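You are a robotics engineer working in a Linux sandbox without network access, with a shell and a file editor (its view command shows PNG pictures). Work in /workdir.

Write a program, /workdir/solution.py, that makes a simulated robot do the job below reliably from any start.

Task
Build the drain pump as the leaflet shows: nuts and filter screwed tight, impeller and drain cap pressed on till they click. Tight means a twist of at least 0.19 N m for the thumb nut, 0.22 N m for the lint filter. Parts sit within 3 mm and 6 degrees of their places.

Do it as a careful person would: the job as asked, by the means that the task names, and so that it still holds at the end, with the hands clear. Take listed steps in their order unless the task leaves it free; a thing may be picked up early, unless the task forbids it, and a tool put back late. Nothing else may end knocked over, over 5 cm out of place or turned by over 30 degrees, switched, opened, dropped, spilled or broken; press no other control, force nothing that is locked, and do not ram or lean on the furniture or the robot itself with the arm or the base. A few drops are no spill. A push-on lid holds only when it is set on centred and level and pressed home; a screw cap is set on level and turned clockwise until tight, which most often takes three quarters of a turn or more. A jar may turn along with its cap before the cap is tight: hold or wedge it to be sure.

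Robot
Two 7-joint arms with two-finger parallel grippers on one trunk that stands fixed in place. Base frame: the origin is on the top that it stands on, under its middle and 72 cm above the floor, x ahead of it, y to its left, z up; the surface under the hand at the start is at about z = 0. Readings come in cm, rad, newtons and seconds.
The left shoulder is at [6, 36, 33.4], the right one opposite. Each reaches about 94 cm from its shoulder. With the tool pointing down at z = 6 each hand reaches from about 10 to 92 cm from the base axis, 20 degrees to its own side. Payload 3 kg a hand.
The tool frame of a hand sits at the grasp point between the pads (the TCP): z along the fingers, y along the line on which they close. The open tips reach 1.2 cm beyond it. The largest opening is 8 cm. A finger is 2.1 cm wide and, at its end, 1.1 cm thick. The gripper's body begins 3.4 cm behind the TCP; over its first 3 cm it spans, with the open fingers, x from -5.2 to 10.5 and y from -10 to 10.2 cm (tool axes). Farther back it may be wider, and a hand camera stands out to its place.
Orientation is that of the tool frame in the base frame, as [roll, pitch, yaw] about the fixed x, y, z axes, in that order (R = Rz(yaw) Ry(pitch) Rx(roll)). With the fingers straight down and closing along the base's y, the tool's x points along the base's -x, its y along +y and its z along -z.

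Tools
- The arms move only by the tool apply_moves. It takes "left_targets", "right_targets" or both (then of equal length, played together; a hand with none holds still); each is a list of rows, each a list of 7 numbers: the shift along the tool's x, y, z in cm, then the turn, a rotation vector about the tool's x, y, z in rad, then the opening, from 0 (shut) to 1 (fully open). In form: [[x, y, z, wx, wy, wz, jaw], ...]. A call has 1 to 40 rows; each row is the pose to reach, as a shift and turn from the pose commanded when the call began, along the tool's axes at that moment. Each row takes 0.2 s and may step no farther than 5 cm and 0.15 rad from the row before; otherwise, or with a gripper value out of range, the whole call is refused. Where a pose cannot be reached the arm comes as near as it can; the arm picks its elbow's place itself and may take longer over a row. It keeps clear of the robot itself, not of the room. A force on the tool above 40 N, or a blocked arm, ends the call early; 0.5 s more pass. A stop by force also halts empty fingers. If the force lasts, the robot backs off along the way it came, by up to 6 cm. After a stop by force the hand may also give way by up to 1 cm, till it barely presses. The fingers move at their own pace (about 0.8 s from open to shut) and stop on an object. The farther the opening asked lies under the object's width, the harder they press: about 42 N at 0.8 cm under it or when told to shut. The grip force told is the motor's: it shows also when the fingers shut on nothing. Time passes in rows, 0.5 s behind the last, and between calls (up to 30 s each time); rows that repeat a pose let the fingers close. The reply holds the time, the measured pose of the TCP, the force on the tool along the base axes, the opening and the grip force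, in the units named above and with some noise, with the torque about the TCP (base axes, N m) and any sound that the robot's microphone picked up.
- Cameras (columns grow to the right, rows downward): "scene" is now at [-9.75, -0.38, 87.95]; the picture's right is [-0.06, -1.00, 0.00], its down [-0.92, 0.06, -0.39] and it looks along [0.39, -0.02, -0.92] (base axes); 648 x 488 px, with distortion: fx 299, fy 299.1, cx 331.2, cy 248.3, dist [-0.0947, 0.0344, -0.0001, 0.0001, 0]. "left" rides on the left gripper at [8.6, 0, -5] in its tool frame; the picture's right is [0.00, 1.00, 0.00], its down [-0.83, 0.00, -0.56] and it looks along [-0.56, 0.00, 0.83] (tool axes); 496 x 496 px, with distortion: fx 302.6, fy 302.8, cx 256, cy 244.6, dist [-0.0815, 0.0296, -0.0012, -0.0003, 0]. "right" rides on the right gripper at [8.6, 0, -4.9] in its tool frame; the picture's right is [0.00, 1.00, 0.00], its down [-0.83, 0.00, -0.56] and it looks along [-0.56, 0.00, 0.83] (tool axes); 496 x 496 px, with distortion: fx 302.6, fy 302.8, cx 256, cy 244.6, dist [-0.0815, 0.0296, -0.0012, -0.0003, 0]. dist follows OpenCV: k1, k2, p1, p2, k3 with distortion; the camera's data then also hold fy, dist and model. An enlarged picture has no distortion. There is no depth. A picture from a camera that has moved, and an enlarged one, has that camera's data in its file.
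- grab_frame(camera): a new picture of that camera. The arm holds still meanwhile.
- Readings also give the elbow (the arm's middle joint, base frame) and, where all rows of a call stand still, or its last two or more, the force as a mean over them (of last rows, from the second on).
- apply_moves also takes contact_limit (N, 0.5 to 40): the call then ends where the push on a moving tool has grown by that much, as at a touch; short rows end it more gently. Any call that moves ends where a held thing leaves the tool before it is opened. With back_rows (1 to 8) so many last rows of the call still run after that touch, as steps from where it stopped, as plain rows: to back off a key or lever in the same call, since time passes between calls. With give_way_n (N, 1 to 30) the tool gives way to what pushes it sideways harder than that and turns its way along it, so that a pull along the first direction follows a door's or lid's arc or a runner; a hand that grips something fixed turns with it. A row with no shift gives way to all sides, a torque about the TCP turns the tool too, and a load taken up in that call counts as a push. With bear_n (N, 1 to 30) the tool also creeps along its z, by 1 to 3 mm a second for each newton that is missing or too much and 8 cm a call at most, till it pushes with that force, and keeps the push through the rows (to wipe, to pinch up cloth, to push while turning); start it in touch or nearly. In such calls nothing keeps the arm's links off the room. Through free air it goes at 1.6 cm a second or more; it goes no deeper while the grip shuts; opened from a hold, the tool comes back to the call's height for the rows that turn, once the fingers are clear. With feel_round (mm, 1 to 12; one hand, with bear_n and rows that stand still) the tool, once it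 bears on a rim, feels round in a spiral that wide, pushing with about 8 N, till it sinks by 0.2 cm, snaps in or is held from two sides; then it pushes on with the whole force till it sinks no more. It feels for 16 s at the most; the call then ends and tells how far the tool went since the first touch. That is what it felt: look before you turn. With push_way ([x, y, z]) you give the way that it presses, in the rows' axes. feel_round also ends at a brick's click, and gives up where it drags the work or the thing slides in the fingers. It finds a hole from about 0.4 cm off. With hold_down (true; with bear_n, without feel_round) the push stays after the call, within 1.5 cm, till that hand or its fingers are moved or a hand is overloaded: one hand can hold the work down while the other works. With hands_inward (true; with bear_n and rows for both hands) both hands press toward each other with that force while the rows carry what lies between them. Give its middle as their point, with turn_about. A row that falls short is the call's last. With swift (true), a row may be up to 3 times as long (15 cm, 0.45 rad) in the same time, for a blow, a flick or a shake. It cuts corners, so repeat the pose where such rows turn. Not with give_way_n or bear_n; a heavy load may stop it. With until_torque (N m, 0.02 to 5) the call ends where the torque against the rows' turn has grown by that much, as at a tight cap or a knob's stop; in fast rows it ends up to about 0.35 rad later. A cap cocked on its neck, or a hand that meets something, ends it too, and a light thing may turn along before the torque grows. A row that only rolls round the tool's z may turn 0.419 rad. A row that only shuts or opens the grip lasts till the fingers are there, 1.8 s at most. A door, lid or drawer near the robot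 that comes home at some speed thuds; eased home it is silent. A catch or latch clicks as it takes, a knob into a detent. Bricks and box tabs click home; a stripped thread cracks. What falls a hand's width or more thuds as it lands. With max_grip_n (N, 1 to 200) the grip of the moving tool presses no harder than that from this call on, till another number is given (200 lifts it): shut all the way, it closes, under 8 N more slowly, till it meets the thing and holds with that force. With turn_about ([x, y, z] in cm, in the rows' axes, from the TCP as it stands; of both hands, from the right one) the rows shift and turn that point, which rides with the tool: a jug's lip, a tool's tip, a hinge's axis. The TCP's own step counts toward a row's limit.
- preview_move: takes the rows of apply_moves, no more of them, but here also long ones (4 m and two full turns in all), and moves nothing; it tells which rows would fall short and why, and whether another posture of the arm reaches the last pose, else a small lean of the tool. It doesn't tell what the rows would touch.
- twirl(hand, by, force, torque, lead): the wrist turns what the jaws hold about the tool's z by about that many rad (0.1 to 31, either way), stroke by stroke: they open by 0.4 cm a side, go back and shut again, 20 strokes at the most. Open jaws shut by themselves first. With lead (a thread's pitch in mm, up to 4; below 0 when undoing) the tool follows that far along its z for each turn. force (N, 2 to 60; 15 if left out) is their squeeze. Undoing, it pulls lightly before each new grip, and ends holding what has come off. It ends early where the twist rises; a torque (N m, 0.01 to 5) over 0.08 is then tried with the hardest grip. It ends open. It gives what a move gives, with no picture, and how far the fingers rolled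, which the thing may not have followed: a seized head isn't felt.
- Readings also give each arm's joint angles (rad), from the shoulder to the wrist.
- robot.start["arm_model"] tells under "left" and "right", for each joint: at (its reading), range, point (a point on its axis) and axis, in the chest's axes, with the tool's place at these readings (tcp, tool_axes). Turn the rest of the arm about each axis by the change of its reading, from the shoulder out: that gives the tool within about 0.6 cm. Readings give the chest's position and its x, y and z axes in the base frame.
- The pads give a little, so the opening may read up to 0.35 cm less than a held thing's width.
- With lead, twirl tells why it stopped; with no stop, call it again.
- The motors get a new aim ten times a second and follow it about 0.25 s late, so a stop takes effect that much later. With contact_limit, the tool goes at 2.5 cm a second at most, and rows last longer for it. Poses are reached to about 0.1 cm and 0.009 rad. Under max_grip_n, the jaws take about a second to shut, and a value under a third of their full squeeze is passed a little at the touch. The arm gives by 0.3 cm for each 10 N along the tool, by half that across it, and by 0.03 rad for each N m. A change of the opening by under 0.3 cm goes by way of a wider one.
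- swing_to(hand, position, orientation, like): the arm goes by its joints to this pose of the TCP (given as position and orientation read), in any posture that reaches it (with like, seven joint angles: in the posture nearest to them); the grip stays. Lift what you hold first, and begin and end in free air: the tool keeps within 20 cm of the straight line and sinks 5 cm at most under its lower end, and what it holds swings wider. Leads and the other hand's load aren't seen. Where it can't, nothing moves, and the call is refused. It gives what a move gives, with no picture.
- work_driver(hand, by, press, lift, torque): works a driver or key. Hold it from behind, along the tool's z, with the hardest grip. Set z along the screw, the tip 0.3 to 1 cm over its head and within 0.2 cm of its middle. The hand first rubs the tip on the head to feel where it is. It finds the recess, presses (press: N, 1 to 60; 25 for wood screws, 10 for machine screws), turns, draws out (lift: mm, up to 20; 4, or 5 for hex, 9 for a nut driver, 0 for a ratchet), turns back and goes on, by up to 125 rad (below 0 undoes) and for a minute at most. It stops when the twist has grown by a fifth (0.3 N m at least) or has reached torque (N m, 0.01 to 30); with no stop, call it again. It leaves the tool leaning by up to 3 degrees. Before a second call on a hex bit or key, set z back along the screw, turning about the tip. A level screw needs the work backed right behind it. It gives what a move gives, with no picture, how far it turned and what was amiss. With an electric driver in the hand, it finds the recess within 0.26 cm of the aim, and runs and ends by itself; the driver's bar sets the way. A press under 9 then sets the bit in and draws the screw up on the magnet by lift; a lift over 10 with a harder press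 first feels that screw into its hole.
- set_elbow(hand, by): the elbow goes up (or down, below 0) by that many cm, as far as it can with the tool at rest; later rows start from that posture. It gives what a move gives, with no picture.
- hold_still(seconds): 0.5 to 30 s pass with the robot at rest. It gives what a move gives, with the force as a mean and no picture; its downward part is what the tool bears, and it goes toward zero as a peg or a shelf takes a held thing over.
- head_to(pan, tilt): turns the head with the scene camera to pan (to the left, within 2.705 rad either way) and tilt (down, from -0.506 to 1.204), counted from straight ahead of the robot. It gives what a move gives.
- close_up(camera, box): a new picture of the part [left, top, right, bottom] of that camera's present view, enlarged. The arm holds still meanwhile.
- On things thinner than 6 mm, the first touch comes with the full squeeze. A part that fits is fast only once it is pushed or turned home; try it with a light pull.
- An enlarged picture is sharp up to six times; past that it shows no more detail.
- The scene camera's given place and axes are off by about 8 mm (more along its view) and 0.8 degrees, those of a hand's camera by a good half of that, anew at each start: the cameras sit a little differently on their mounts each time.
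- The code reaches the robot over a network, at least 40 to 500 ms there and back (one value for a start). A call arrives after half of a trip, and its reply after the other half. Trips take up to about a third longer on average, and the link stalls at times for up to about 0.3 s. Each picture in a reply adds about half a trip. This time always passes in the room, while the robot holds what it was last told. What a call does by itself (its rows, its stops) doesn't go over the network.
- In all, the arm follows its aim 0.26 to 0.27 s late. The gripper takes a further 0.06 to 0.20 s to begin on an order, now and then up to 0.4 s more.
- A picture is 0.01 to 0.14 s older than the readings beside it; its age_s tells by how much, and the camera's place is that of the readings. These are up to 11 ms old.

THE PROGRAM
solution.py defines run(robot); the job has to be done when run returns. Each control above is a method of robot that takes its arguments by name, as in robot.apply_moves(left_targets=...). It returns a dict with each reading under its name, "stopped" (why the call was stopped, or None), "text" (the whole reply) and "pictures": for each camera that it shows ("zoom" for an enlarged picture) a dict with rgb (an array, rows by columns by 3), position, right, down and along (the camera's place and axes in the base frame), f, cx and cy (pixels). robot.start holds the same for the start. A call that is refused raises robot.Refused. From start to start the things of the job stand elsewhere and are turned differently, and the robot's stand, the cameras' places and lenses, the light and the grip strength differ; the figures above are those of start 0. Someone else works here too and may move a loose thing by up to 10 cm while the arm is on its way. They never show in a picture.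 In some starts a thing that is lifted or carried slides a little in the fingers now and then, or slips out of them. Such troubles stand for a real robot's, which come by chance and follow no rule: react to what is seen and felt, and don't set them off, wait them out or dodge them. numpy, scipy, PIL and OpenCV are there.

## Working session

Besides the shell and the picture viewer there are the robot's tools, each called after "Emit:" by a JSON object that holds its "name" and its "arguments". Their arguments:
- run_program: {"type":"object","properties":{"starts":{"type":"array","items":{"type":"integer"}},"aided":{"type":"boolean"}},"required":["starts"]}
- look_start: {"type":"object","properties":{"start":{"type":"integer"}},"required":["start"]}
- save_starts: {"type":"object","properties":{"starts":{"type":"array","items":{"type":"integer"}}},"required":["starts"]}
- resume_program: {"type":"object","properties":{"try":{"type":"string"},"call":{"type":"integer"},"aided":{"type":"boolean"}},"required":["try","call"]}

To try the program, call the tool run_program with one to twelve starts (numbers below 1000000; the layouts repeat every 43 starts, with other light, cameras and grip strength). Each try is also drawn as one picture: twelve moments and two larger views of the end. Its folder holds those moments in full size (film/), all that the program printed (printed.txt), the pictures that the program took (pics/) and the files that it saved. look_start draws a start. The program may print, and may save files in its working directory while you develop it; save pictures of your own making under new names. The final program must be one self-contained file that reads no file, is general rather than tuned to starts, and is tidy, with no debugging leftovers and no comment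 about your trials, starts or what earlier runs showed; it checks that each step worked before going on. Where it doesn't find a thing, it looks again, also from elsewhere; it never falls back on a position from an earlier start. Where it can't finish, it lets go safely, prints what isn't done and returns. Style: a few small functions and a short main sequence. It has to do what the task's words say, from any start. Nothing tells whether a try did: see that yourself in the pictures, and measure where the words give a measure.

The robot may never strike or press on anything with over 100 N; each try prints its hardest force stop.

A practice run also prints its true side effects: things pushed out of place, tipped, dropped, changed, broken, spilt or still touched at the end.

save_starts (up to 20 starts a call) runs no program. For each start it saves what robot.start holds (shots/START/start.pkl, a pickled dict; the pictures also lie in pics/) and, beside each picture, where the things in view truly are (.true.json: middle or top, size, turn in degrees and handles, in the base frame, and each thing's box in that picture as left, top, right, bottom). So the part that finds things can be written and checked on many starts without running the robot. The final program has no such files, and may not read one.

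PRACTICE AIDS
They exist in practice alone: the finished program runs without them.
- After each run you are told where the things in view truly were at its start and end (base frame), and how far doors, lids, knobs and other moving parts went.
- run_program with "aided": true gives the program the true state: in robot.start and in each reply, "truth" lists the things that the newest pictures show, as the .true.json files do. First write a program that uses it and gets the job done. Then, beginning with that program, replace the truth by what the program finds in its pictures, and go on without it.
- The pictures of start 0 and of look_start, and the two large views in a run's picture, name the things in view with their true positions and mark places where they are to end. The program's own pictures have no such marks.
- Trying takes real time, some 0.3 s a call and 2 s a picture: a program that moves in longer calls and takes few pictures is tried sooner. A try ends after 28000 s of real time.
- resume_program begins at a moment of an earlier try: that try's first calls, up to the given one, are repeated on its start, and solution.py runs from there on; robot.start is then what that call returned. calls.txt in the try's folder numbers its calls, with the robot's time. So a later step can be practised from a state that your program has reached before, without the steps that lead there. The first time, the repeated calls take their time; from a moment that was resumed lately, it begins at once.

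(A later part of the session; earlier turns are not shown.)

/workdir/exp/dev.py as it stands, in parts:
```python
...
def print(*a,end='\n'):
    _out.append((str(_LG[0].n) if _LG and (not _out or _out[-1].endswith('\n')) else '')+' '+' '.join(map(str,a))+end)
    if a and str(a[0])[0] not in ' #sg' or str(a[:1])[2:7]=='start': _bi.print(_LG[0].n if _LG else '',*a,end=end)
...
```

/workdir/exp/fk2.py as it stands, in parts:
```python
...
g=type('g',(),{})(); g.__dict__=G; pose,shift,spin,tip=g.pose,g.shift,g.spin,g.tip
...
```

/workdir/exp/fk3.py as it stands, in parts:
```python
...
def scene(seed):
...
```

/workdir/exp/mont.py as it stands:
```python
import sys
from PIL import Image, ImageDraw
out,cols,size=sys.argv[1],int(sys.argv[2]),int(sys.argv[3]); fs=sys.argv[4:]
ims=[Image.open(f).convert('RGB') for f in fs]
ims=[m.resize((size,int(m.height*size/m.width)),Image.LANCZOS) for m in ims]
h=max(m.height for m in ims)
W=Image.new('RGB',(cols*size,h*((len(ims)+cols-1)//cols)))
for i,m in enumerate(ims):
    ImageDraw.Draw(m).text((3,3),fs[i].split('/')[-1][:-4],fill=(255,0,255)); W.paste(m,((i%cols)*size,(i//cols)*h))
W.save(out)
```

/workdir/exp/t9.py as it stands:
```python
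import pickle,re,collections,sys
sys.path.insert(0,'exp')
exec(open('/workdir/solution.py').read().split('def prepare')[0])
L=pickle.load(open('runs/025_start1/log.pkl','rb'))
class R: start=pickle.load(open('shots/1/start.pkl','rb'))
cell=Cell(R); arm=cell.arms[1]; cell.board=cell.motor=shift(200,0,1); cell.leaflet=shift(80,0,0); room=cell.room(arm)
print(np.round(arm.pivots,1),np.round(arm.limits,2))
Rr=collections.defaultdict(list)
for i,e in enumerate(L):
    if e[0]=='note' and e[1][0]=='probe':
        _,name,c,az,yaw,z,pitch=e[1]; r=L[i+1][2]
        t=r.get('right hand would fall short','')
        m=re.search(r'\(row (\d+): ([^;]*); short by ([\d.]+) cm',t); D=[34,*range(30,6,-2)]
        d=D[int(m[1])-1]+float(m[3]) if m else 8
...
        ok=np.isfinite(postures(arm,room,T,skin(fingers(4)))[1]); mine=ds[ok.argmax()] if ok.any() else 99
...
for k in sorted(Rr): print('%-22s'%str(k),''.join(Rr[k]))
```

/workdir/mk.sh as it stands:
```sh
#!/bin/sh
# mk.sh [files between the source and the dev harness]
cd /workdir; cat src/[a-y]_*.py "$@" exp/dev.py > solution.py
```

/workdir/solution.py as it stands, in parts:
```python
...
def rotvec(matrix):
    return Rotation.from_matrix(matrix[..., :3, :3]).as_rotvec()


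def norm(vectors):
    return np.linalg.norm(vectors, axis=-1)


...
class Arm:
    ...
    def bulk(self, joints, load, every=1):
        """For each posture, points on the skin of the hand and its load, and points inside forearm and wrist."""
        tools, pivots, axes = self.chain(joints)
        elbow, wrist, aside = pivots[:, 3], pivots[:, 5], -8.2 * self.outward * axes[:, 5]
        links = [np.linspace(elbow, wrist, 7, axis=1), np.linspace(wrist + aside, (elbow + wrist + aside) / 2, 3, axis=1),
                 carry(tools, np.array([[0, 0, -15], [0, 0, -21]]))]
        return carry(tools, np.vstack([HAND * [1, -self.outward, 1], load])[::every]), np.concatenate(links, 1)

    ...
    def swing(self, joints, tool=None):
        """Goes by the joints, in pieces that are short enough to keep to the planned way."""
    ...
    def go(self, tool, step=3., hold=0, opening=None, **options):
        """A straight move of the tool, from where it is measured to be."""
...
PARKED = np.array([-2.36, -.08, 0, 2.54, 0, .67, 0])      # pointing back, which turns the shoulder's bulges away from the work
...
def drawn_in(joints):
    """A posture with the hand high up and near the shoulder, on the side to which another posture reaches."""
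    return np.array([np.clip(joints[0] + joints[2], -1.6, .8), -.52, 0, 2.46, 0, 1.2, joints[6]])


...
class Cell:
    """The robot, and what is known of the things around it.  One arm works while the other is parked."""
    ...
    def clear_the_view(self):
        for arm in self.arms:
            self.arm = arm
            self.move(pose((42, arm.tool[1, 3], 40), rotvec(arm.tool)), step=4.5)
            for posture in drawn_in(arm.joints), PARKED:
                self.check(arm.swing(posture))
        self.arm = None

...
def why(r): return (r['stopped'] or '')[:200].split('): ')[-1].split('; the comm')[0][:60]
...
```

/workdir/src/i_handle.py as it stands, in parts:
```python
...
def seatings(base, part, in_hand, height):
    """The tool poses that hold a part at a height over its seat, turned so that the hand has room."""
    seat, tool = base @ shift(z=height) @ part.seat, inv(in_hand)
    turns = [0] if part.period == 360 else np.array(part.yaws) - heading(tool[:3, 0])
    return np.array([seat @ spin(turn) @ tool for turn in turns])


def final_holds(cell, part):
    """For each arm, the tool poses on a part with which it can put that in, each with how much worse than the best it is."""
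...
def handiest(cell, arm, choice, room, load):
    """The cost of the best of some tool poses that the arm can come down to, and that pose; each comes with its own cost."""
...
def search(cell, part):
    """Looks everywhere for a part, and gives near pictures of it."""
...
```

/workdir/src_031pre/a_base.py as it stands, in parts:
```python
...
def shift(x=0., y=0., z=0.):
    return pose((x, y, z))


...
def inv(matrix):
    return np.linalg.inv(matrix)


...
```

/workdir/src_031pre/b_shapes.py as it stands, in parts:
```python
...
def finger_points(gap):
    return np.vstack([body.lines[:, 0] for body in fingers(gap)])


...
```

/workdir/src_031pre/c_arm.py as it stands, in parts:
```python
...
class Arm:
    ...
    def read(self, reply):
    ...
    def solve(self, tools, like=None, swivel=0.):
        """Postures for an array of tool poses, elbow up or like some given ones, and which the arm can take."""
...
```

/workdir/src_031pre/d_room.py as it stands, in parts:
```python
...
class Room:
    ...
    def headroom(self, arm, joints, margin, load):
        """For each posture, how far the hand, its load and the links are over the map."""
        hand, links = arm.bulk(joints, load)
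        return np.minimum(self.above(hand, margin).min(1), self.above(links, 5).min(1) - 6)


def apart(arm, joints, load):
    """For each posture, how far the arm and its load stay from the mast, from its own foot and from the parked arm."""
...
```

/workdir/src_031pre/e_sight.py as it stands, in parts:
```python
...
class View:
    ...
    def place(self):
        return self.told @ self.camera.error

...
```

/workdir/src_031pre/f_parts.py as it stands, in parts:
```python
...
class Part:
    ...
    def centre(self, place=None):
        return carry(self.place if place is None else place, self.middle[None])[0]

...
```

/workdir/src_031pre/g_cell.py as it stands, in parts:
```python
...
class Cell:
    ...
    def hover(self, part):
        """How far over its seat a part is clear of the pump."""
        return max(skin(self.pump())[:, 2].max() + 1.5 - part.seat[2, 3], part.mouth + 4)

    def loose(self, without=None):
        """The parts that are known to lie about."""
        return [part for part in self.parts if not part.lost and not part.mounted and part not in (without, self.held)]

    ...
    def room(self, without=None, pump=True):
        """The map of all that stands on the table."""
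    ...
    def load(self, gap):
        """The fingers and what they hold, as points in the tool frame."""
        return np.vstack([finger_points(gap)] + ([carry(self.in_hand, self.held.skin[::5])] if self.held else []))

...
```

```bash
cd /workdir && export OMP_NUM_THREADS=1; cat > /tmp/b.py <<'E'
import sys; sys.argv=['x','0','0']; exec(open('/workdir/exp/fk3.py').read().split("if __name__")[0])
cell,part,spot,tilt=scene(133); print(cell.motor[:3,3]); part.place=shift(34,-22,1); room=cell.room(part)
H=g.final_holds(cell,part)
for arm in cell.arms:
    print(arm.side,len(H[arm]),H[arm][:1] and H[arm][0][1])
    T=g.seatings(cell.motor,part,g.inv(part.hold),cell.hover(part)); load=g.finger_points(1.8)
    for sw in 0,.6,-.6:
        q,ok=arm.solve(T,swivel=sw); print(q.round(2),ok,g.apart(arm,q,load),cell.room(part,pump=False).headroom(arm,q,.25,load))
    print(g.handiest(cell,arm,[(part.place@h,c) for h,c in H[arm]],room,g.finger_points(3))[0])
print([(p.name,p.centre().round(1)) for p in cell.loose(part)],cell.leaflet[:3,3])
E
python3 /tmp/b.py
```

```text
[25.5 -3.   1. ]
left 0 []
[[ 1.4 -0.   0.   2.4 -0.6  1.  -0.9]
 [ 1.4 -0.1  0.   2.5 -0.7  0.9 -1. ]
 [ 1.4 -0.   0.   2.4 -0.6  1.  -0.9]
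 [ 1.3 -0.1  0.   2.5 -0.7  0.9 -1. ]] [ True  True  True  True] [-4.2 -4.1 -4.  -3.8] [19.8 19.8 19.8 19.8]
[[ 0.8 -0.1  0.6  2.4 -0.6  1.  -0.9]
 [ 0.7 -0.1  0.6  2.5 -0.6  0.9 -1. ]
 [ 0.8 -0.   0.6  2.4 -0.6  1.  -0.9]
 [ 0.7 -0.1  0.7  2.5 -0.6  0.9 -1.1]] [ True  True  True  True] [-4.3 -4.4 -4.1 -4.2] [19.8 19.8 19.8 19.8]
[[ 2.  -0.  -0.6  2.4 -0.6  1.  -0.9]
 [ 1.9 -0.1 -0.6  2.5 -0.7  1.  -0.9]
 [ 2.  -0.  -0.6  2.4 -0.6  1.  -0.9]
 [ 1.9 -0.1 -0.6  2.5 -0.7  0.9 -1. ]] [ True  True  True  True] [-4.  -3.8 -3.9 -3.4] [19.8 19.8 19.8 19.8]
inf
right 0 []
[[ 0.8 -0.7  0.3  3.1 -0.4  0.3 -2. ]
 [ 0.9 -0.7  0.3  3.1 -0.5  0.4 -1.9]
 [ 0.8 -0.7  0.3  3.1 -0.4  0.2 -2.1]
 [ 0.9 -0.7  0.3  3.1 -0.5  0.4 -1.7]] [False False False False] [-1.9 -1.5 -2.2 -1. ] [19.8 19.8 19.8 19.8]
[[ 0.7 -0.7  0.6  3.1 -0.   0.3 -2.3]
 [ 0.7 -0.7  0.6  3.1 -0.   0.3 -2.2]
 [ 0.8 -0.7  0.6  3.2  0.   0.2 -2.4]
 [ 0.7 -0.7  0.7  3.1 -0.1  0.4 -2. ]] [False False False False] [-0.6  0.  -1.1  0.6] [19.8 19.8 19.8 19.8]
[[ 1.3 -0.6 -0.2  3.  -1.1  0.5 -1.6]
 [ 1.4 -0.6 -0.3  3.  -1.1  0.6 -1.5]
 [ 1.2 -0.6 -0.2  3.1 -1.   0.4 -1.7]
 [ 1.4 -0.6 -0.3  3.  -1.1  0.7 -1.4]] [False False False False] [-3.3 -2.7 -3.9 -2. ] [19.8 19.8 19.8 19.8]
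inf
[] [56.7 -0.2  0. ]
```

```bash
cd /workdir && cat exp/capscan.py; cat exp/fk2.py | cut -c1-220; python3 - <<'E'
import json,glob
for n in range(20):
    try: t=json.load(open(f'shots/{n}/pics/000_scene.true.json'))
    except Exception as e: 
        print(n,glob.glob(f'shots/{n}/*')[:5]); continue
    if n==0: print(str(t)[:600])
E
```

```text
import sys
src=open('/workdir/exp/fk2.py').read().split("for n in args:")[0]
exec(src)
from scipy.spatial import cKDTree
np.set_printoptions(precision=1,suppress=True,linewidth=200)
f=Fake('10'); lg=G['_Log'](f); cell=g.Cell(lg); survey(cell)
for p in cell.parts[:10]: p.mounted=True
cap=cell.parts[10]; load=g.skin(g.fingers(2.9))
pts=np.vstack([g.skin(cell.pump()+g.COILS)]+[g.carry(cell.parts[9].seat@spin(a),cell.parts[9].skin) for a in range(0,180,15)]); tree=cKDTree(pts[pts[:,2]>11.3])
yaws=list(range(5,50,5))
print('               ',' '.join('%4d'%y for y in yaws))
for pitch in 28,30,32:
  for h,ac in (.85,0),(.85,-.15):
    if (pitch<0)!=(ac>0): continue
    hold=g.pinch(h,0,pitch,ac)
    row=[]
    for y in yaws:
        T=cap.seat@spin(y)@hold
        row.append(min(tree.query(g.carry(T,np.vstack([g.HAND*[1,s,1],load])))[0].min() for s in (1,-1)))
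    print('%3d %4.1f %4.1f  '%(pitch,h,ac),' '.join('%4.1f'%r for r in row))
print()
for mx in 25.5,30.5:
  for my in -23,-18,-13,-8,2,12,17,22:
    cell.motor=cell.board=shift(mx,my,1); cell.leaflet=shift(mx+28,my,0); out=[]
    for pitch in 28,30:
      for arm in cell.arms:
        ys=np.arange(15,36,5)+(180 if pitch<0 else 0)
        T=np.array([cell.motor@shift(z=cell.hover(cap))@cap.seat@spin(y)@g.pinch(.85,0,pitch) for y in ys]); room=cell.room(arm,cap,pump=False)
        c=g.postures(arm,room,T,load)[1]; T[:,2,3]-=cell.hover(cap); c=np.maximum(c,g.postures(arm,room,T,load)[1])
        out.append(''.join('.' if np.isinf(x) else str(min(9,int(x))) for x in c))
    print(mx,'%3d'%my,out)
"""planning sweep with a kinematic fake: python3 exp/fk2.py LAYOUT..."""
import sys; args=sys.argv[1:]; exec(open('/workdir/exp/fake.py').read().split("if __name__")[0])
import os; os.makedirs('/tmp/fk',exist_ok=True)
g=type('g',(),{})(); g.__dict__=G; pose,shift,spin,tip=g.pose,g.shift,g.spin,g.tip
NAMES={'magnet rotor':'rotor','brass bearing':'bearing','shaft seal':'shaft seal','impeller':'impeller','red housing seal':'red seal','pump housing':'housing','thumb nut':'nut','green filter seal':'green seal','lint filt
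C=[]
def survey(cell):
    C[:]=[cell]
    for t in cell.robot._r.truth:
        c=np.array(t['centre'])
        if 'leaflet' in t['name']: cell.leaflet=shift(c[0]+1,c[1],0)@spin(t['yaw']+90)
        if 'red' in t['name']: cell.motor=cell.board=shift(c[0]-3,c[1]-21.5,1)
        for p in cell.parts:
            if p.lost and p.name.endswith(NAMES.get(t['name'],'?')):
                p.place=pose(c)@spin(t['yaw']+90)@tip(t['tilt'])@pose(-p.middle); p.lost=False
                if t['tilt']: p.place=shift(z=t['foot_top_z'][0]-g.carry(p.place,p.skin)[:,2].min())@p.place
                break
    for p in cell.parts:
        if not p.lost and 1<p.tilt<60:
            c=p.centre(); r=c-cell.motor[:3,3]; az=180 if r[0]<-10.5 else 0 if r[0]>14.8 and abs(r[1])<31 else 90*np.sign(r[1])
            p.place=pose(c)@spin(az)@tip(p.tilt)@pose(-p.middle)
        if not p.lost and p.tilt>1: p.place=shift(z=-g.carry(p.place,p.skin)[:,2].min())@p.place
    return [cell.scene.look((33,0,0),9)]
def settle_part(cell,part,*a):
    if getattr(part,'relaid',0):
        part.relaid=0; c=part.centre(); floor=float(cell.on_board(c[None])[0]>0)
        part.place=g.resting(part,c,floor,0 if part.tilt<45 else part.lies[0])[0]
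    return part.place,1
_su=g.set_up
def set_up(cell,part,**k): _su(cell,part,**k); part.relaid=1
def search(cell,part): raise g.Missing('search '+part.name)
G.update(survey=survey,calibrate=lambda v,m:(m,1),note_parts=lambda *a:None,make_out=settle_part,polish=lambda c,p,v,P:(P,1),refine=lambda v,s,p,*a,**k:(p,1),set_up=set_up,search=search,
  match=lambda v,s,ps,*a:list(ps),find_motor=lambda v,gs,*a,**k:(gs[len(gs)//2],1))
_take=g.take
def take(cell,part,grip): cell.robot._r.width=grip.width-.1; _take(cell,part,grip)
G['take']=take
_am=Fake.apply_moves
def am(s,**kw):
    r=_am(s,**kw); k='left' if 'left_targets' in kw else 'right'
    if kw[k+'_targets'][-1][6]==0: s.state[k+'_finger_gap']=r[k+'_finger_gap']=getattr(s,'width',0)
    if 'bear_n' in kw: r['heard']='snap'
    r[k+'_moment']=[0,0,1]
    if 'until_torque' in kw and np.random.rand()<.4: r['stopped']='torque'
    return r
Fake.apply_moves=am; Fake.twirl=lambda s,**k:dict(s.state,stopped='rose to the torque')
Fake.hold_still=lambda s,**k:dict(s.state,stopped=None,left_moment=[0,0,1],right_moment=[0,0,1])
for n in args:
    os.chdir('/workdir'); f=Fake(n); os.chdir('/tmp/fk'); G['_out'].clear(); G['_LG'].clear(); print('layout',n,flush=True); G['run'](f); os.rename('out.txt',f'out{n}.txt')
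    print('  relays',[l.split('set up')[1].strip() for l in G['_out'] if 'set up' in l],flush=True)
{'time_s': 0.0, 'things': [{'name': 'magnet rotor', 'centre': [13.2, 13.9, 3.5], 'size': [2.0, 2.0, 7.0], 'yaw': 20.0, 'tilt': 0, 'foot_top_z': [0.0, 7.0], 'box': [271, 286, 280, 297]}, {'name': 'brass bearing', 'centre': [42.6, 31.7, 0.8], 'size': [2.8, 2.8, 1.6], 'yaw': -57.0, 'tilt': 0, 'foot_top_z': [0.0, 1.6], 'box': [220, 206, 229, 215]}, {'name': 'shaft seal', 'centre': [14.2, -8.1, 1.0], 'size': [2.2, 2.2, 0.9], 'yaw': -148.0, 'tilt': 36, 'foot_top_z': [-0.2, 2.2], 'box': [346, 282, 353, 290]}, {'name': 'red housing seal', 'centre': [28.5, 23.5, 2.0], 'size': [5.8, 5.8, 0.4], 'yaw': -9
```

```bash
cd /workdir && python3 - <<'E'
import json,glob
for n in range(20):
    t=json.load(open(f'shots/{n}/pics/000_scene.true.json'))['things']
    r=[x for x in t if 'red' in x['name']]
    print(n,r and (round(r[0]['centre'][0]-3,1),round(r[0]['centre'][1]-21.5,1)),[ (x['name'],x['centre'],x['yaw']) for x in t if 'motor' in x['name'] or 'leaf' in x['name']])
E
grep -l "drain cap True" runs/*/out.txt | head -30
```

```text
0 (25.5, 2.0) [('pump leaflet', [56.1, -6.4, 13.3], -93.0), ('pump motor', [26.7, 2.0, 8.7], -90.0)]
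1 (30.5, 12.0) [('pump leaflet', [60.7, 2.1, 13.3], -90.0), ('pump motor', [31.7, 12.0, 8.7], -90.0)]
2 (30.5, 7.0) [('pump leaflet', [60.3, 1.1, 13.3], -92.0), ('pump motor', [31.7, 7.0, 8.7], -90.0)]
3 (30.5, 2.0) [('pump leaflet', [58.2, -11.7, 13.3], -90.0), ('pump motor', [31.7, 2.0, 8.7], -90.0)]
4 (30.5, -3.0) [('pump leaflet', [56.9, -2.9, 13.3], -90.0), ('pump motor', [31.7, -3.0, 8.7], -90.0)]
5 (30.5, 2.0) [('pump leaflet', [61.3, -1.9, 13.3], -90.0), ('pump motor', [31.7, 2.0, 8.7], -90.0)]
6 (30.5, -3.0) [('pump leaflet', [59.3, 0.6, 13.3], -89.0), ('pump motor', [31.7, -3.0, 8.7], -90.0)]
7 (25.5, -3.0) [('pump leaflet', [55.7, -0.2, 13.3], -93.0), ('pump motor', [26.7, -3.0, 8.7], -90.0)]
8 (30.5, -3.0) [('pump leaflet', [60.3, -4.8, 13.3], -90.0), ('pump motor', [31.7, -3.0, 8.7], -90.0)]
9 (30.5, -8.0) [('pump leaflet', [57.5, -8.0, 13.3], -90.0)]
10 (30.5, -18.0) [('pump leaflet', [59.3, -24.5, 13.3], -88.0), ('pump motor', [31.7, -18.0, 8.7], -90.0)]
11 (30.5, 2.0) [('pump leaflet', [60.7, -0.9, 13.3], -86.0), ('pump motor', [31.7, 2.0, 8.7], -90.0)]
12 (30.5, 12.0) [('pump leaflet', [60.4, 6.3, 13.3], -93.0), ('pump motor', [31.7, 12.0, 8.7], -90.0)]
13 (30.5, 2.0) [('pump leaflet', [60.8, -7.2, 13.3], -90.0), ('pump motor', [31.7, 2.0, 8.7], -90.0)]
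14 (30.5, 2.0) [('pump leaflet', [61.3, -4.4, 13.3], -90.0), ('pump motor', [31.7, 2.0, 8.7], -90.0)]
15 (30.5, 2.0) [('pump leaflet', [57.8, 1.0, 13.3], -94.0), ('pump motor', [31.7, 2.0, 8.7], -90.0)]
16 (30.5, 12.0) [('pump leaflet', [60.3, 20.1, 13.3], -92.0), ('pump motor', [31.7, 12.0, 8.7], -90.0)]
17 (30.5, 2.0) [('pump leaflet', [59.3, -4.4, 13.3], -88.0), ('pump motor', [31.7, 2.0, 8.7], -90.0)]
18 (30.5, 2.0) [('pump leaflet', [58.1, 2.4, 13.3], -87.0), ('pump motor', [31.7, 2.0, 8.7], -90.0)]
19 (30.5, 12.0) [('pump leaflet', [61.6, 17.0, 13.3], -90.0)]
runs/030_start44/out.txt
```

```bash
cd /workdir && cat > exp/p5.py <<'E'

def run(robot):
    cell=Cell(robot); cell.clear_the_view(); cap=cell.parts[10]; load=finger_points(1.8)
    def comps(arm):
        hand, links = arm.bulk(arm.joints[None], load, every=5); o=[]
        for x, y, low, high, radius in ((0, 0, 0, 99, 4.5), (6, 36, 0, 33, 10), (6, -36, 0, 70, 10.5),(11.7, -41.7, 33, 33, 10.5), (.3, -30.3, 33, 33, 10.5)):
            for points, girth in (hand, 0), (links, 6):
                axis = points.clip((x, y * arm.outward, low), (x, y * arm.outward, high)); d=norm(points - axis)[0] - radius - girth
                if d.min()<2: o.append((x,y,girth,int(d.argmin()),round(d.min(),1),points[0,d.argmin()].round(0).tolist()))
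        return o
    arm=cell.arms[0]; cell.arm=arm; arm.opening=1.8
    arm.swing(drawn_in(PARKED)); arm.swing(drawn_in(np.zeros(7)+[.5,0,0,0,0,0,-.8]))
    for path in ([(33,-3),(30.5,-3),(28,-3),(26.5,-3),(25.5,-3),(24.5,-3),(23.5,-3),(22.5,-3)],[(36,-3),(36,-18),(33,-18),(30.5,-18),(29,-18),(27.5,-18),(25.5,-18)],[(36,-18),(36,-8),(30.5,-8),(27.5,-8),(25.5,-8),(24,-8)]):
        for k,(x,y) in enumerate(path):
            T=seatings(shift(x,y,1),cap,inv(cap.hold),11)[0]
            q,ok=arm.solve(T[None])
            try:
                if k==0 and y==-3 and x==33: r=arm.swing(q[0],T)
                else: r=arm.go(T,hold=1)
            except robot.Refused as e: print('Refused',x,y,e); continue
            print('At',x,y,'err %.1f'%norm((arm.tool-T)[:3,3]),arm.joints,'mine',q[0],'%.1f'%apart(arm,q,load)[0],comps(arm),[k for k in r if 'reach' in k or 'short' in k],why(r))
            if k and norm((arm.tool-T)[:3,3])<1:
                low=shift(z=-11)@T; way=inv(arm.tool)@low
                p=robot.preview_move(left_targets=[[*way[:3,3],*rotvec(way),.2]]); print('Preview down',p['text'][:200],'%.1f'%apart(arm,arm.solve(low[None],arm.joints)[0],load)[0])
E
./mk.sh exp/p5.py; python3 -c "import ast;ast.parse(open('solution.py').read())"
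```

```text
(no output)
```

Emit:
{"name": "run_program", "arguments": {"starts": [50]}}

```text
start 50: the program ran to its end; ended at 58 s after 51 calls; force stops 0; side effects: none; picture: runs/031_start50/film.png
truly, at the start (base frame, cm): magnet rotor middle [15.4, -15.1, 4.5], turned 58.0 degrees; brass bearing middle [16.3, 10.0, 1.8], turned 73.0 degrees; shaft seal middle [16.9, -0.9, 1.5], turned 173.0 degrees; red housing seal middle [28.5, 18.5, 2.0], turned -90.0 degrees; pump housing middle [31.3, -23.4, 5.1], turned -115.0 degrees; green filter seal middle [35.9, 22.0, 2.0], turned -90.0 degrees; thumb nut middle [13.1, 2.8, 1.2], turned 88.0 degrees; thumb nut middle [28.8, -37.1, 1.2], turned -28.0 degrees; impeller middle [19.9, 20.6, 2.0], turned -170.0 degrees; lint filter middle [21.4, -36.8, 3.6], turned -70.0 degrees; drain cap middle [35.3, -9.1, 2.0], turned 23.0 degrees; pump leaflet middle [55.7, -0.2, 13.3], turned -93.0 degrees
truly, at the end (base frame, cm): thumb nut middle [13.1, 2.8, 1.2], turned 88.0 degrees; impeller middle [19.9, 20.6, 2.0], turned -170.0 degrees; lint filter middle [21.4, -36.8, 3.6], turned -70.0 degrees; pump motor middle [26.7, -3.0, 8.7], turned -90.0 degrees; blue work board middle [27.5, -3.0, 1.0], turned -90.0 degrees; pump leaflet middle [55.7, -0.2, 13.3], turned -93.0 degrees
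30.5 -18 err 0.1 [ 1.25  0.36  0.12  1.85 -0.61  1.15 -1.02] mine [ 1.44  0.36 -0.1   1.85 -0.54  1.12 -1.07] -1.5 [(0, 0, 6, 9, np.float64(0.2), [11.0, 1.0, 50.0]), (6, -36, 6, 11, np.float64(-1.4), [17.0, -26.0, 42.0])] [] 
36 Preview down every row is in reach -1.5
37 At 29 -18 err 0.3 [ 1.26  0.36  0.13  1.85 -0.61  1.16 -1.01] mine [ 1.47  0.35 -0.09  1.86 -0.53  1.13 -1.05] -2.6 [(0, 0, 6, 9, np.float64(-0.5), [10.0, 1.0, 50.0]), (6, -36, 6, 11, np.float64(-2.4), [16.0, -26.0, 42.0]), (0.3, -30.3, 6, 11, np.float64(2.0), [16.0, -26.0, 42.0])] [] 
38 Preview down every row is in reach -2.6
39 At 27.5 -18 err 1.8 [ 1.26  0.36  0.13  1.85 -0.61  1.16 -1.01] mine [ 1.49  0.35 -0.09  1.87 -0.53  1.14 -1.03] -3.6 [(0, 0, 6, 9, np.float64(-0.5), [10.0, 1.0, 50.0]), (6, -36, 6, 11, np.float64(-2.4), [16.0, -26.0, 42.0]), (0.3, -30.3, 6, 11, np.float64(2.0), [16.0, -26.0, 42.0])] ['left hand out of reach, approached as far as the arm can'] 
40 At 25.5 -18 err 3.8 [ 1.26  0.36  0.13  1.85 -0.61  1.16 -1.01] mine [ 1.52  0.34 -0.09  1.88 -0.52  1.15 -1.  ] -4.8 [(0, 0, 6, 9, np.float64(-0.5), [10.0, 1.0, 50.0]), (6, -36, 6, 11, np.float64(-2.4), [16.0, -26.0, 42.0]), (0.3, -30.3, 6, 11, np.float64(2.0), [16.0, -26.0, 42.0])] ['left hand out of reach, approached as far as the arm can'] 
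41 At 36 -18 err 0.1 [ 1.19  0.4   0.09  1.8  -0.62  1.12 -1.1 ] mine [ 1.37  0.4  -0.11  1.8  -0.54  1.09 -1.15] 2.4 [] [] 
42 At 36 -8 err 0.3 [ 1.11  0.14  0.09  2.17 -0.65  0.98 -1.1 ] mine [ 1.25  0.14 -0.05  2.17 -0.64  0.97 -1.1 ] 3.6 [] [] 
43 Preview down every row is in reach 5.6
44 At 30.5 -8 err 0.2 [ 1.17  0.1   0.14  2.22 -0.64  1.02 -1.  ] mine [ 1.34  0.1  -0.03  2.22 -0.61  1.02 -1.02] -0.3 [(0, 0, 6, 8, np.float64(-0.2), [10.0, 2.0, 46.0])] [] 
45 Preview down every row is in reach 1.7
46 At 27.5 -8 err 0.1 [ 1.19  0.08  0.18  2.24 -0.61  1.05 -0.96] mine [ 1.39  0.08 -0.02  2.24 -0.6   1.04 -0.98] -2.4 [(0, 0, 6, 8, np.float64(-2.2), [8.0, 2.0, 47.0])] [] 
47 Preview down every row is in reach -0.4
48 At 25.5 -8 err 0.1 [ 1.21  0.08  0.2   2.24 -0.6   1.07 -0.94] mine [ 1.42  0.07 -0.02  2.25 -0.58  1.06 -0.95] -3.7 [(0, 0, 6, 8, np.float64(-3.6), [7.0, 2.0, 47.0])] [] 
49 Preview down every row is in reach -1.8
50 At 24 -8 err 0.1 [ 1.22  0.07  0.22  2.25 -0.59  1.07 -0.92] mine [ 1.45  0.06 -0.02  2.25 -0.57  1.07 -0.93] -4.6 [(0, 0, 6, 8, np.float64(-4.5), [6.0, 2.0, 47.0])] [] 
51 Preview down every row is in reach -2.9
51 calls 51 clock 57.5 real 29 cpu 2
```

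```bash
cd /workdir && cat runs/031_start50/out.txt | cut -c1-260 | head -24
```

```text
15 At 33 -3 err 0.1 [ 1.13 -0.01  0.09  2.37 -0.66  0.95 -1.05] mine [ 1.22 -0.01  0.    2.37 -0.66  0.95 -1.05] 2.3 [] [] 
16 At 30.5 -3 err 0.2 [ 1.15 -0.03  0.12  2.38 -0.63  0.98 -1.02] mine [ 1.26 -0.03  0.01  2.39 -0.64  0.97 -1.01] 0.0 [(0, 0, 6, 7, np.float64(0.2), [11.0, -1.0, 41.0])] [] 
17 Preview down every row is in reach 1.9
18 At 28 -3 err 0.1 [ 1.18 -0.05  0.15  2.41 -0.61  0.99 -0.99] mine [ 1.31 -0.05  0.02  2.4  -0.62  1.   -0.98] -2.2 [(0, 0, 6, 7, np.float64(-2.3), [8.0, -1.0, 41.0])] [] 
19 Preview down every row is in reach -0.2
20 At 26.5 -3 err 0.1 [ 1.19 -0.06  0.17  2.41 -0.6   1.01 -0.97] mine [ 1.34 -0.06  0.02  2.41 -0.61  1.01 -0.96] -3.5 [(0, 0, 6, 7, np.float64(-3.4), [7.0, -1.0, 41.0])] [] 
21 Preview down every row is in reach -1.5
22 At 25.5 -3 err 0.0 [ 1.2  -0.07  0.18  2.42 -0.6   1.   -0.94] mine [ 1.36 -0.06  0.02  2.42 -0.6   1.02 -0.94] -4.4 [(0, 0, 6, 7, np.float64(-4.4), [6.0, -0.0, 41.0])] [] 
23 Preview down every row is in reach -2.4
24 At 24.5 -3 err 0.2 [ 1.21 -0.07  0.2   2.42 -0.58  1.02 -0.94] mine [ 1.38 -0.07  0.02  2.42 -0.6   1.03 -0.93] -5.2 [(0, 0, 6, 7, np.float64(-5.4), [5.0, -1.0, 41.0])] [] 
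25 Preview down every row is in reach -3.3
26 At 23.5 -3 err 0.1 [ 1.22 -0.07  0.21  2.42 -0.58  1.03 -0.92] mine [ 1.41 -0.07  0.02  2.42 -0.59  1.04 -0.91] -6.1 [(0, 0, 6, 7, np.float64(-6.2), [4.0, -1.0, 41.0])] [] 
27 Preview down every row is in reach -4.1
28 At 22.5 -3 err 0.1 [ 1.23 -0.08  0.22  2.42 -0.56  1.04 -0.91] mine [ 1.43 -0.08  0.02  2.42 -0.58  1.05 -0.9 ] -7.0 [(0, 0, 6, 7, np.float64(-7.1), [3.0, -1.0, 41.0])] [] 
29 Preview down every row is in reach -5.0
30 At 36 -3 err 0.1 [ 1.06  0.02  0.1   2.33 -0.68  0.93 -1.09] mine [ 1.17  0.02 -0.01  2.34 -0.67  0.93 -1.09] 4.5 [] [] 
31 At 36 -18 err 0.3 [ 1.21  0.39  0.08  1.8  -0.62  1.12 -1.1 ] mine [ 1.37  0.4  -0.11  1.8  -0.54  1.09 -1.15] 2.4 [] [] 
32 Preview down every row is in reach 2.8
33 At 33 -18 err 0.1 [ 1.23  0.38  0.1   1.83 -0.62  1.13 -1.06] mine [ 1.41  0.38 -0.1   1.83 -0.54  1.1  -1.1 ] 0.4 [(0, 0, 6, 9, np.float64(1.6), [12.0, 1.0, 50.0]), (6, -36, 6, 11, np.float64(0.4), [20.0, -26.0, 42.0])] [] 
34 Preview down every row is in reach 0.4
35 At 30.5 -18 err 0.1 [ 1.25  0.36  0.12  1.85 -0.61  1.15 -1.02] mine [ 1.44  0.36 -0.1   1.85 -0.54  1.12 -1.07] -1.5 [(0, 0, 6, 9, np.float64(0.2), [11.0, 1.0, 50.0]), (6, -36, 6, 11, np.float64(-1.4), [17.0, -26.0, 42.0])] [] 
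36 Preview down every row is in reach -1.5
37 At 29 -18 err 0.3 [ 1.26  0.36  0.13  1.85 -0.61  1.16 -1.01] mine [ 1.47  0.35 -0.09  1.86 -0.53  1.13 -1.05] -2.6 [(0, 0, 6, 9, np.float64(-0.5), [10.0, 1.0, 50.0]), (6, -36, 6, 11, np.float64(-2.4), [16.0, -26.0, 42.0]), (0.3, -30.3, 6, 11, np.float64(2.
38 Preview down every row is in reach -2.6
```

```bash
cd /workdir && ls runs/031_start50/film; python3 -c "
from PIL import Image
im=Image.open('runs/031_start50/film.png'); print(im.size)"; grep -n "mast\|(0, *0" exp/t9.py | head
```

```text
00_0s.png
01_6s.png
02_12s.png
03_17s.png
04_23s.png
05_30s.png
06_35s.png
07_41s.png
08_47s.png
09_52s.png
10_58s.png
11_58s.png
(1280, 1000)
```

View /workdir/runs/031_start50/film.png

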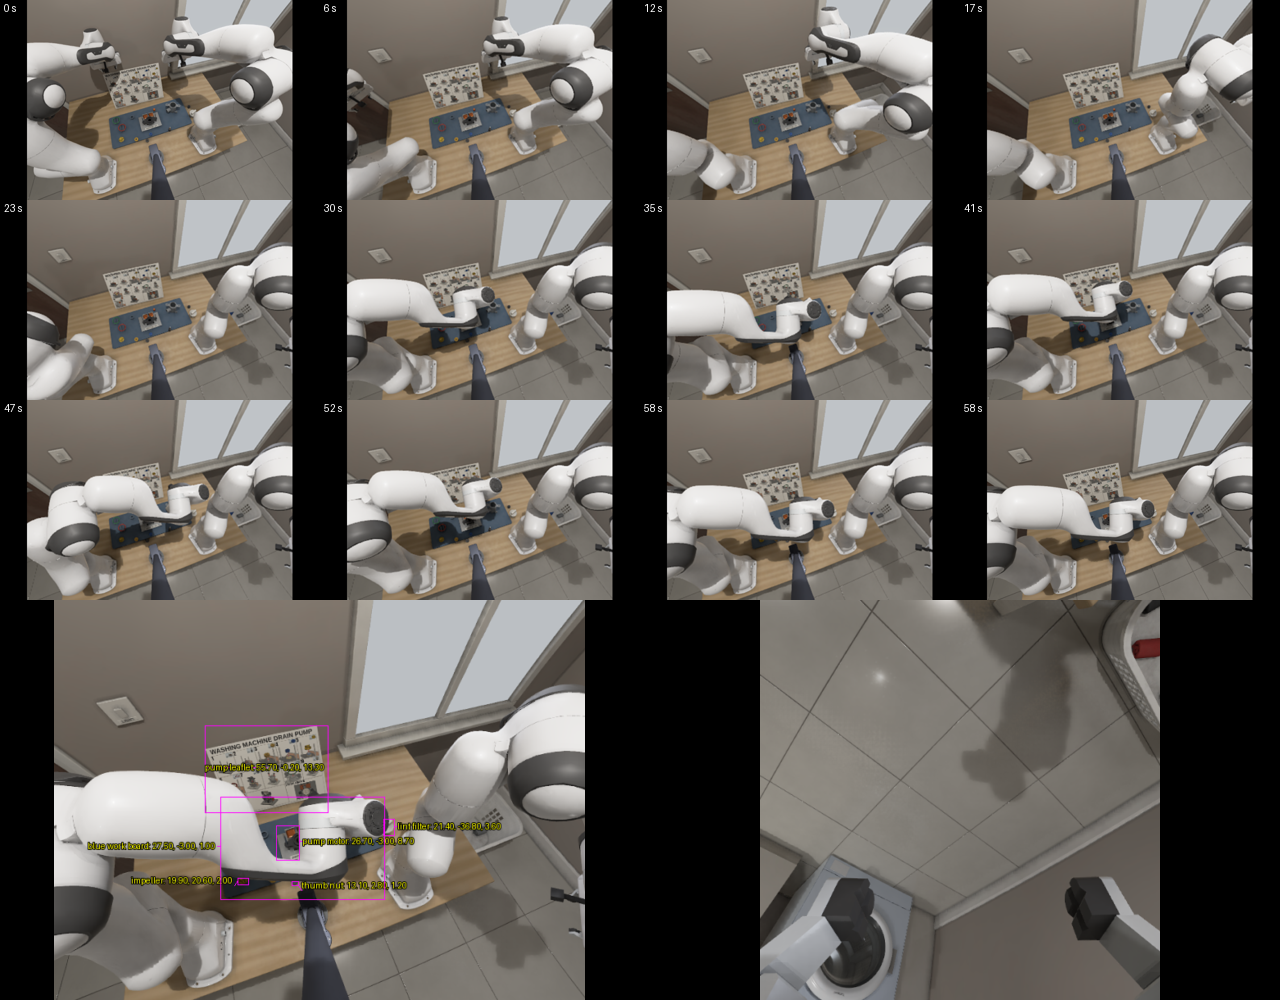

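```bash
cd /workdir && python3 exp/mont.py /tmp/m.png 2 700 runs/031_start50/film/04_23s.png runs/031_start50/film/06_35s.png; cat exp/t9.py | head -30 | cut -c1-200; grep -n "def run" -A25 exp/e1[2-4].py | grep -n "0, *0\|mast" | head
```

```text
import pickle,re,collections,sys
sys.path.insert(0,'exp')
exec(open('/workdir/solution.py').read().split('def prepare')[0])
L=pickle.load(open('runs/025_start1/log.pkl','rb'))
class R: start=pickle.load(open('shots/1/start.pkl','rb'))
cell=Cell(R); arm=cell.arms[1]; cell.board=cell.motor=shift(200,0,1); cell.leaflet=shift(80,0,0); room=cell.room(arm)
print(np.round(arm.pivots,1),np.round(arm.limits,2))
Rr=collections.defaultdict(list)
for i,e in enumerate(L):
    if e[0]=='note' and e[1][0]=='probe':
        _,name,c,az,yaw,z,pitch=e[1]; r=L[i+1][2]
        t=r.get('right hand would fall short','')
        m=re.search(r'\(row (\d+): ([^;]*); short by ([\d.]+) cm',t); D=[34,*range(30,6,-2)]
        d=D[int(m[1])-1]+float(m[3]) if m else 8
        ds=np.arange(8,40,.25); T=np.array([shift(c[0]+x*np.cos(np.radians(az)),c[1]+x*np.sin(np.radians(az)),z)@hand_down(yaw,pitch) for x in ds])
        ok=np.isfinite(postures(arm,room,T,skin(fingers(4)))[1]); mine=ds[ok.argmax()] if ok.any() else 99
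        Rr[name,z,pitch,az].append('%3d:%4.1f/%4.1f%s '%(yaw,d,mine,'!' if mine<d else ' '))
for k in sorted(Rr): print('%-22s'%str(k),''.join(Rr[k]))
18:exp/e12.py-23-    clouds=[column(0,0,4.5,100)]; parts=[]
35:exp/e13.py-11-    for name,c,azs,home in(('other',(6,36),(-75,-50,-25,5),(38,10)),('mast',(0,0),(-45,0,45),(38,0)),('own',(6,-36),(70,40,10,-30),(42,-28))):
39:exp/e13.py-15-                for z,pitch in((2,0),(20,0),(2,-25),(2,40)):
```

View /tmp/m.png

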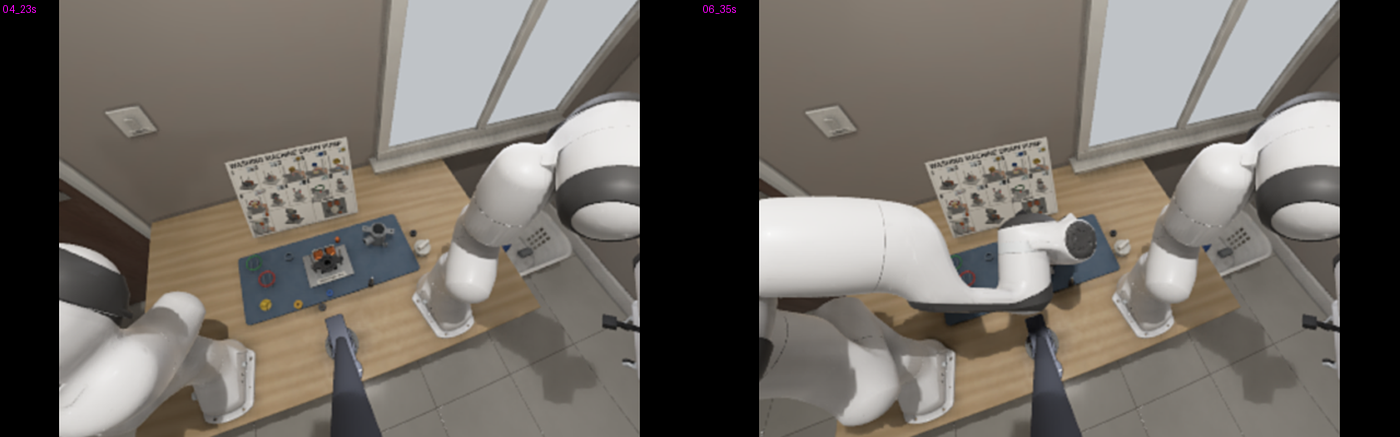

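```bash
cd /workdir && python3 - <<'E'
import pickle,re,collections
L=pickle.load(open('runs/025_start1/log.pkl','rb'))
R=collections.defaultdict(list)
for i,e in enumerate(L):
    if e[0]=='note' and e[1][0]=='probe' and e[1][1]=='mast':
        _,name,c,az,yaw,z,pitch=e[1]; r=L[i+1][2]
        t=r.get('right hand would fall short','')
        m=re.search(r'\(row (\d+): ([^;]*); short by ([\d.]+) cm',t); D=[34,*range(30,6,-2)]
        R[z,pitch,az].append('%d:%s'%(yaw,'%.1f %s'%(D[int(m[1])-1]+float(m[3]),m[2][-12:]) if m else '<8'))
for k in sorted(R): print(k,R[k])
s=pickle.load(open('shots/1/start.pkl','rb')); print([k for k in s]); print(s['text'][:200] if 'text' in s else '')
E
```

```text
(2, -25, 0) ['0:<8', '30:<8', "60:11.0 robot's body", "150:21.8 robot's body", "180:18.4 robot's body", "210:14.0 robot's body", "240:16.3 robot's body", "270:15.0 robot's body", "300:10.8 robot's body", '330:<8']
(2, 0, -45) ["0:19.3 robot's body", '30:44.1 he shoulder)', "60:45.7 robot's body", "150:18.7 robot's body", "180:18.9 robot's body", "210:32.7 robot's body", "240:18.5 robot's body", "270:18.6 robot's body", "300:18.7 robot's body", "330:29.9 robot's body"]
(2, 0, 0) ["0:8.5 robot's body", "30:9.9 robot's body", "60:12.7 robot's body", "150:9.8 robot's body", "180:14.5 robot's body", "210:10.2 robot's body", "240:13.6 robot's body", "270:14.5 robot's body", "300:13.4 robot's body", "330:10.4 robot's body"]
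(2, 0, 45) ["0:11.8 robot's body", "30:8.9 robot's body", "60:8.9 robot's body", "150:33.4 robot's body", "180:11.6 robot's body", "210:13.9 robot's body", "240:32.9 robot's body", "270:11.6 robot's body", "300:13.9 robot's body", "330:13.9 robot's body"]
(2, 40, 0) ["0:20.2 robot's body", "30:16.4 robot's body", "60:17.2 robot's body", '150:<8', '180:<8', '210:<8', "240:10.5 robot's body", "270:14.9 robot's body", "300:18.6 robot's body", "330:16.9 robot's body"]
(20, 0, 0) ['0:<8', '30:<8', '60:<8', '150:<8', "180:9.3 robot's body", '210:<8', '240:<8', "270:9.3 robot's body", '300:<8', '330:<8']
['stopped', 'text', 'clock', 'left_position', 'left_orientation', 'left_force', 'left_moment', 'left_finger_gap', 'left_grip_force', 'left_joint angles', 'left_elbow', 'right_position', 'right_orientation', 'right_force', 'right_moment', 'right_finger_gap', 'right_grip_force', 'right_joint angles', 'right_elbow', 'chest position', 'chest axes', 'head pan, tilt', 'pictures', 'arm_model']
clock: 0.0
left_position: [47.36, 29.66, 30.38]
left_orientation: [3.141, 0.0, -3.141]
left_force: [0.1, -0.6, 1.4]
left_moment: [-0.02, -0.05, 0.0]
left_finger_gap: 8.01
left_grip_force: 0.0
left_joi
```

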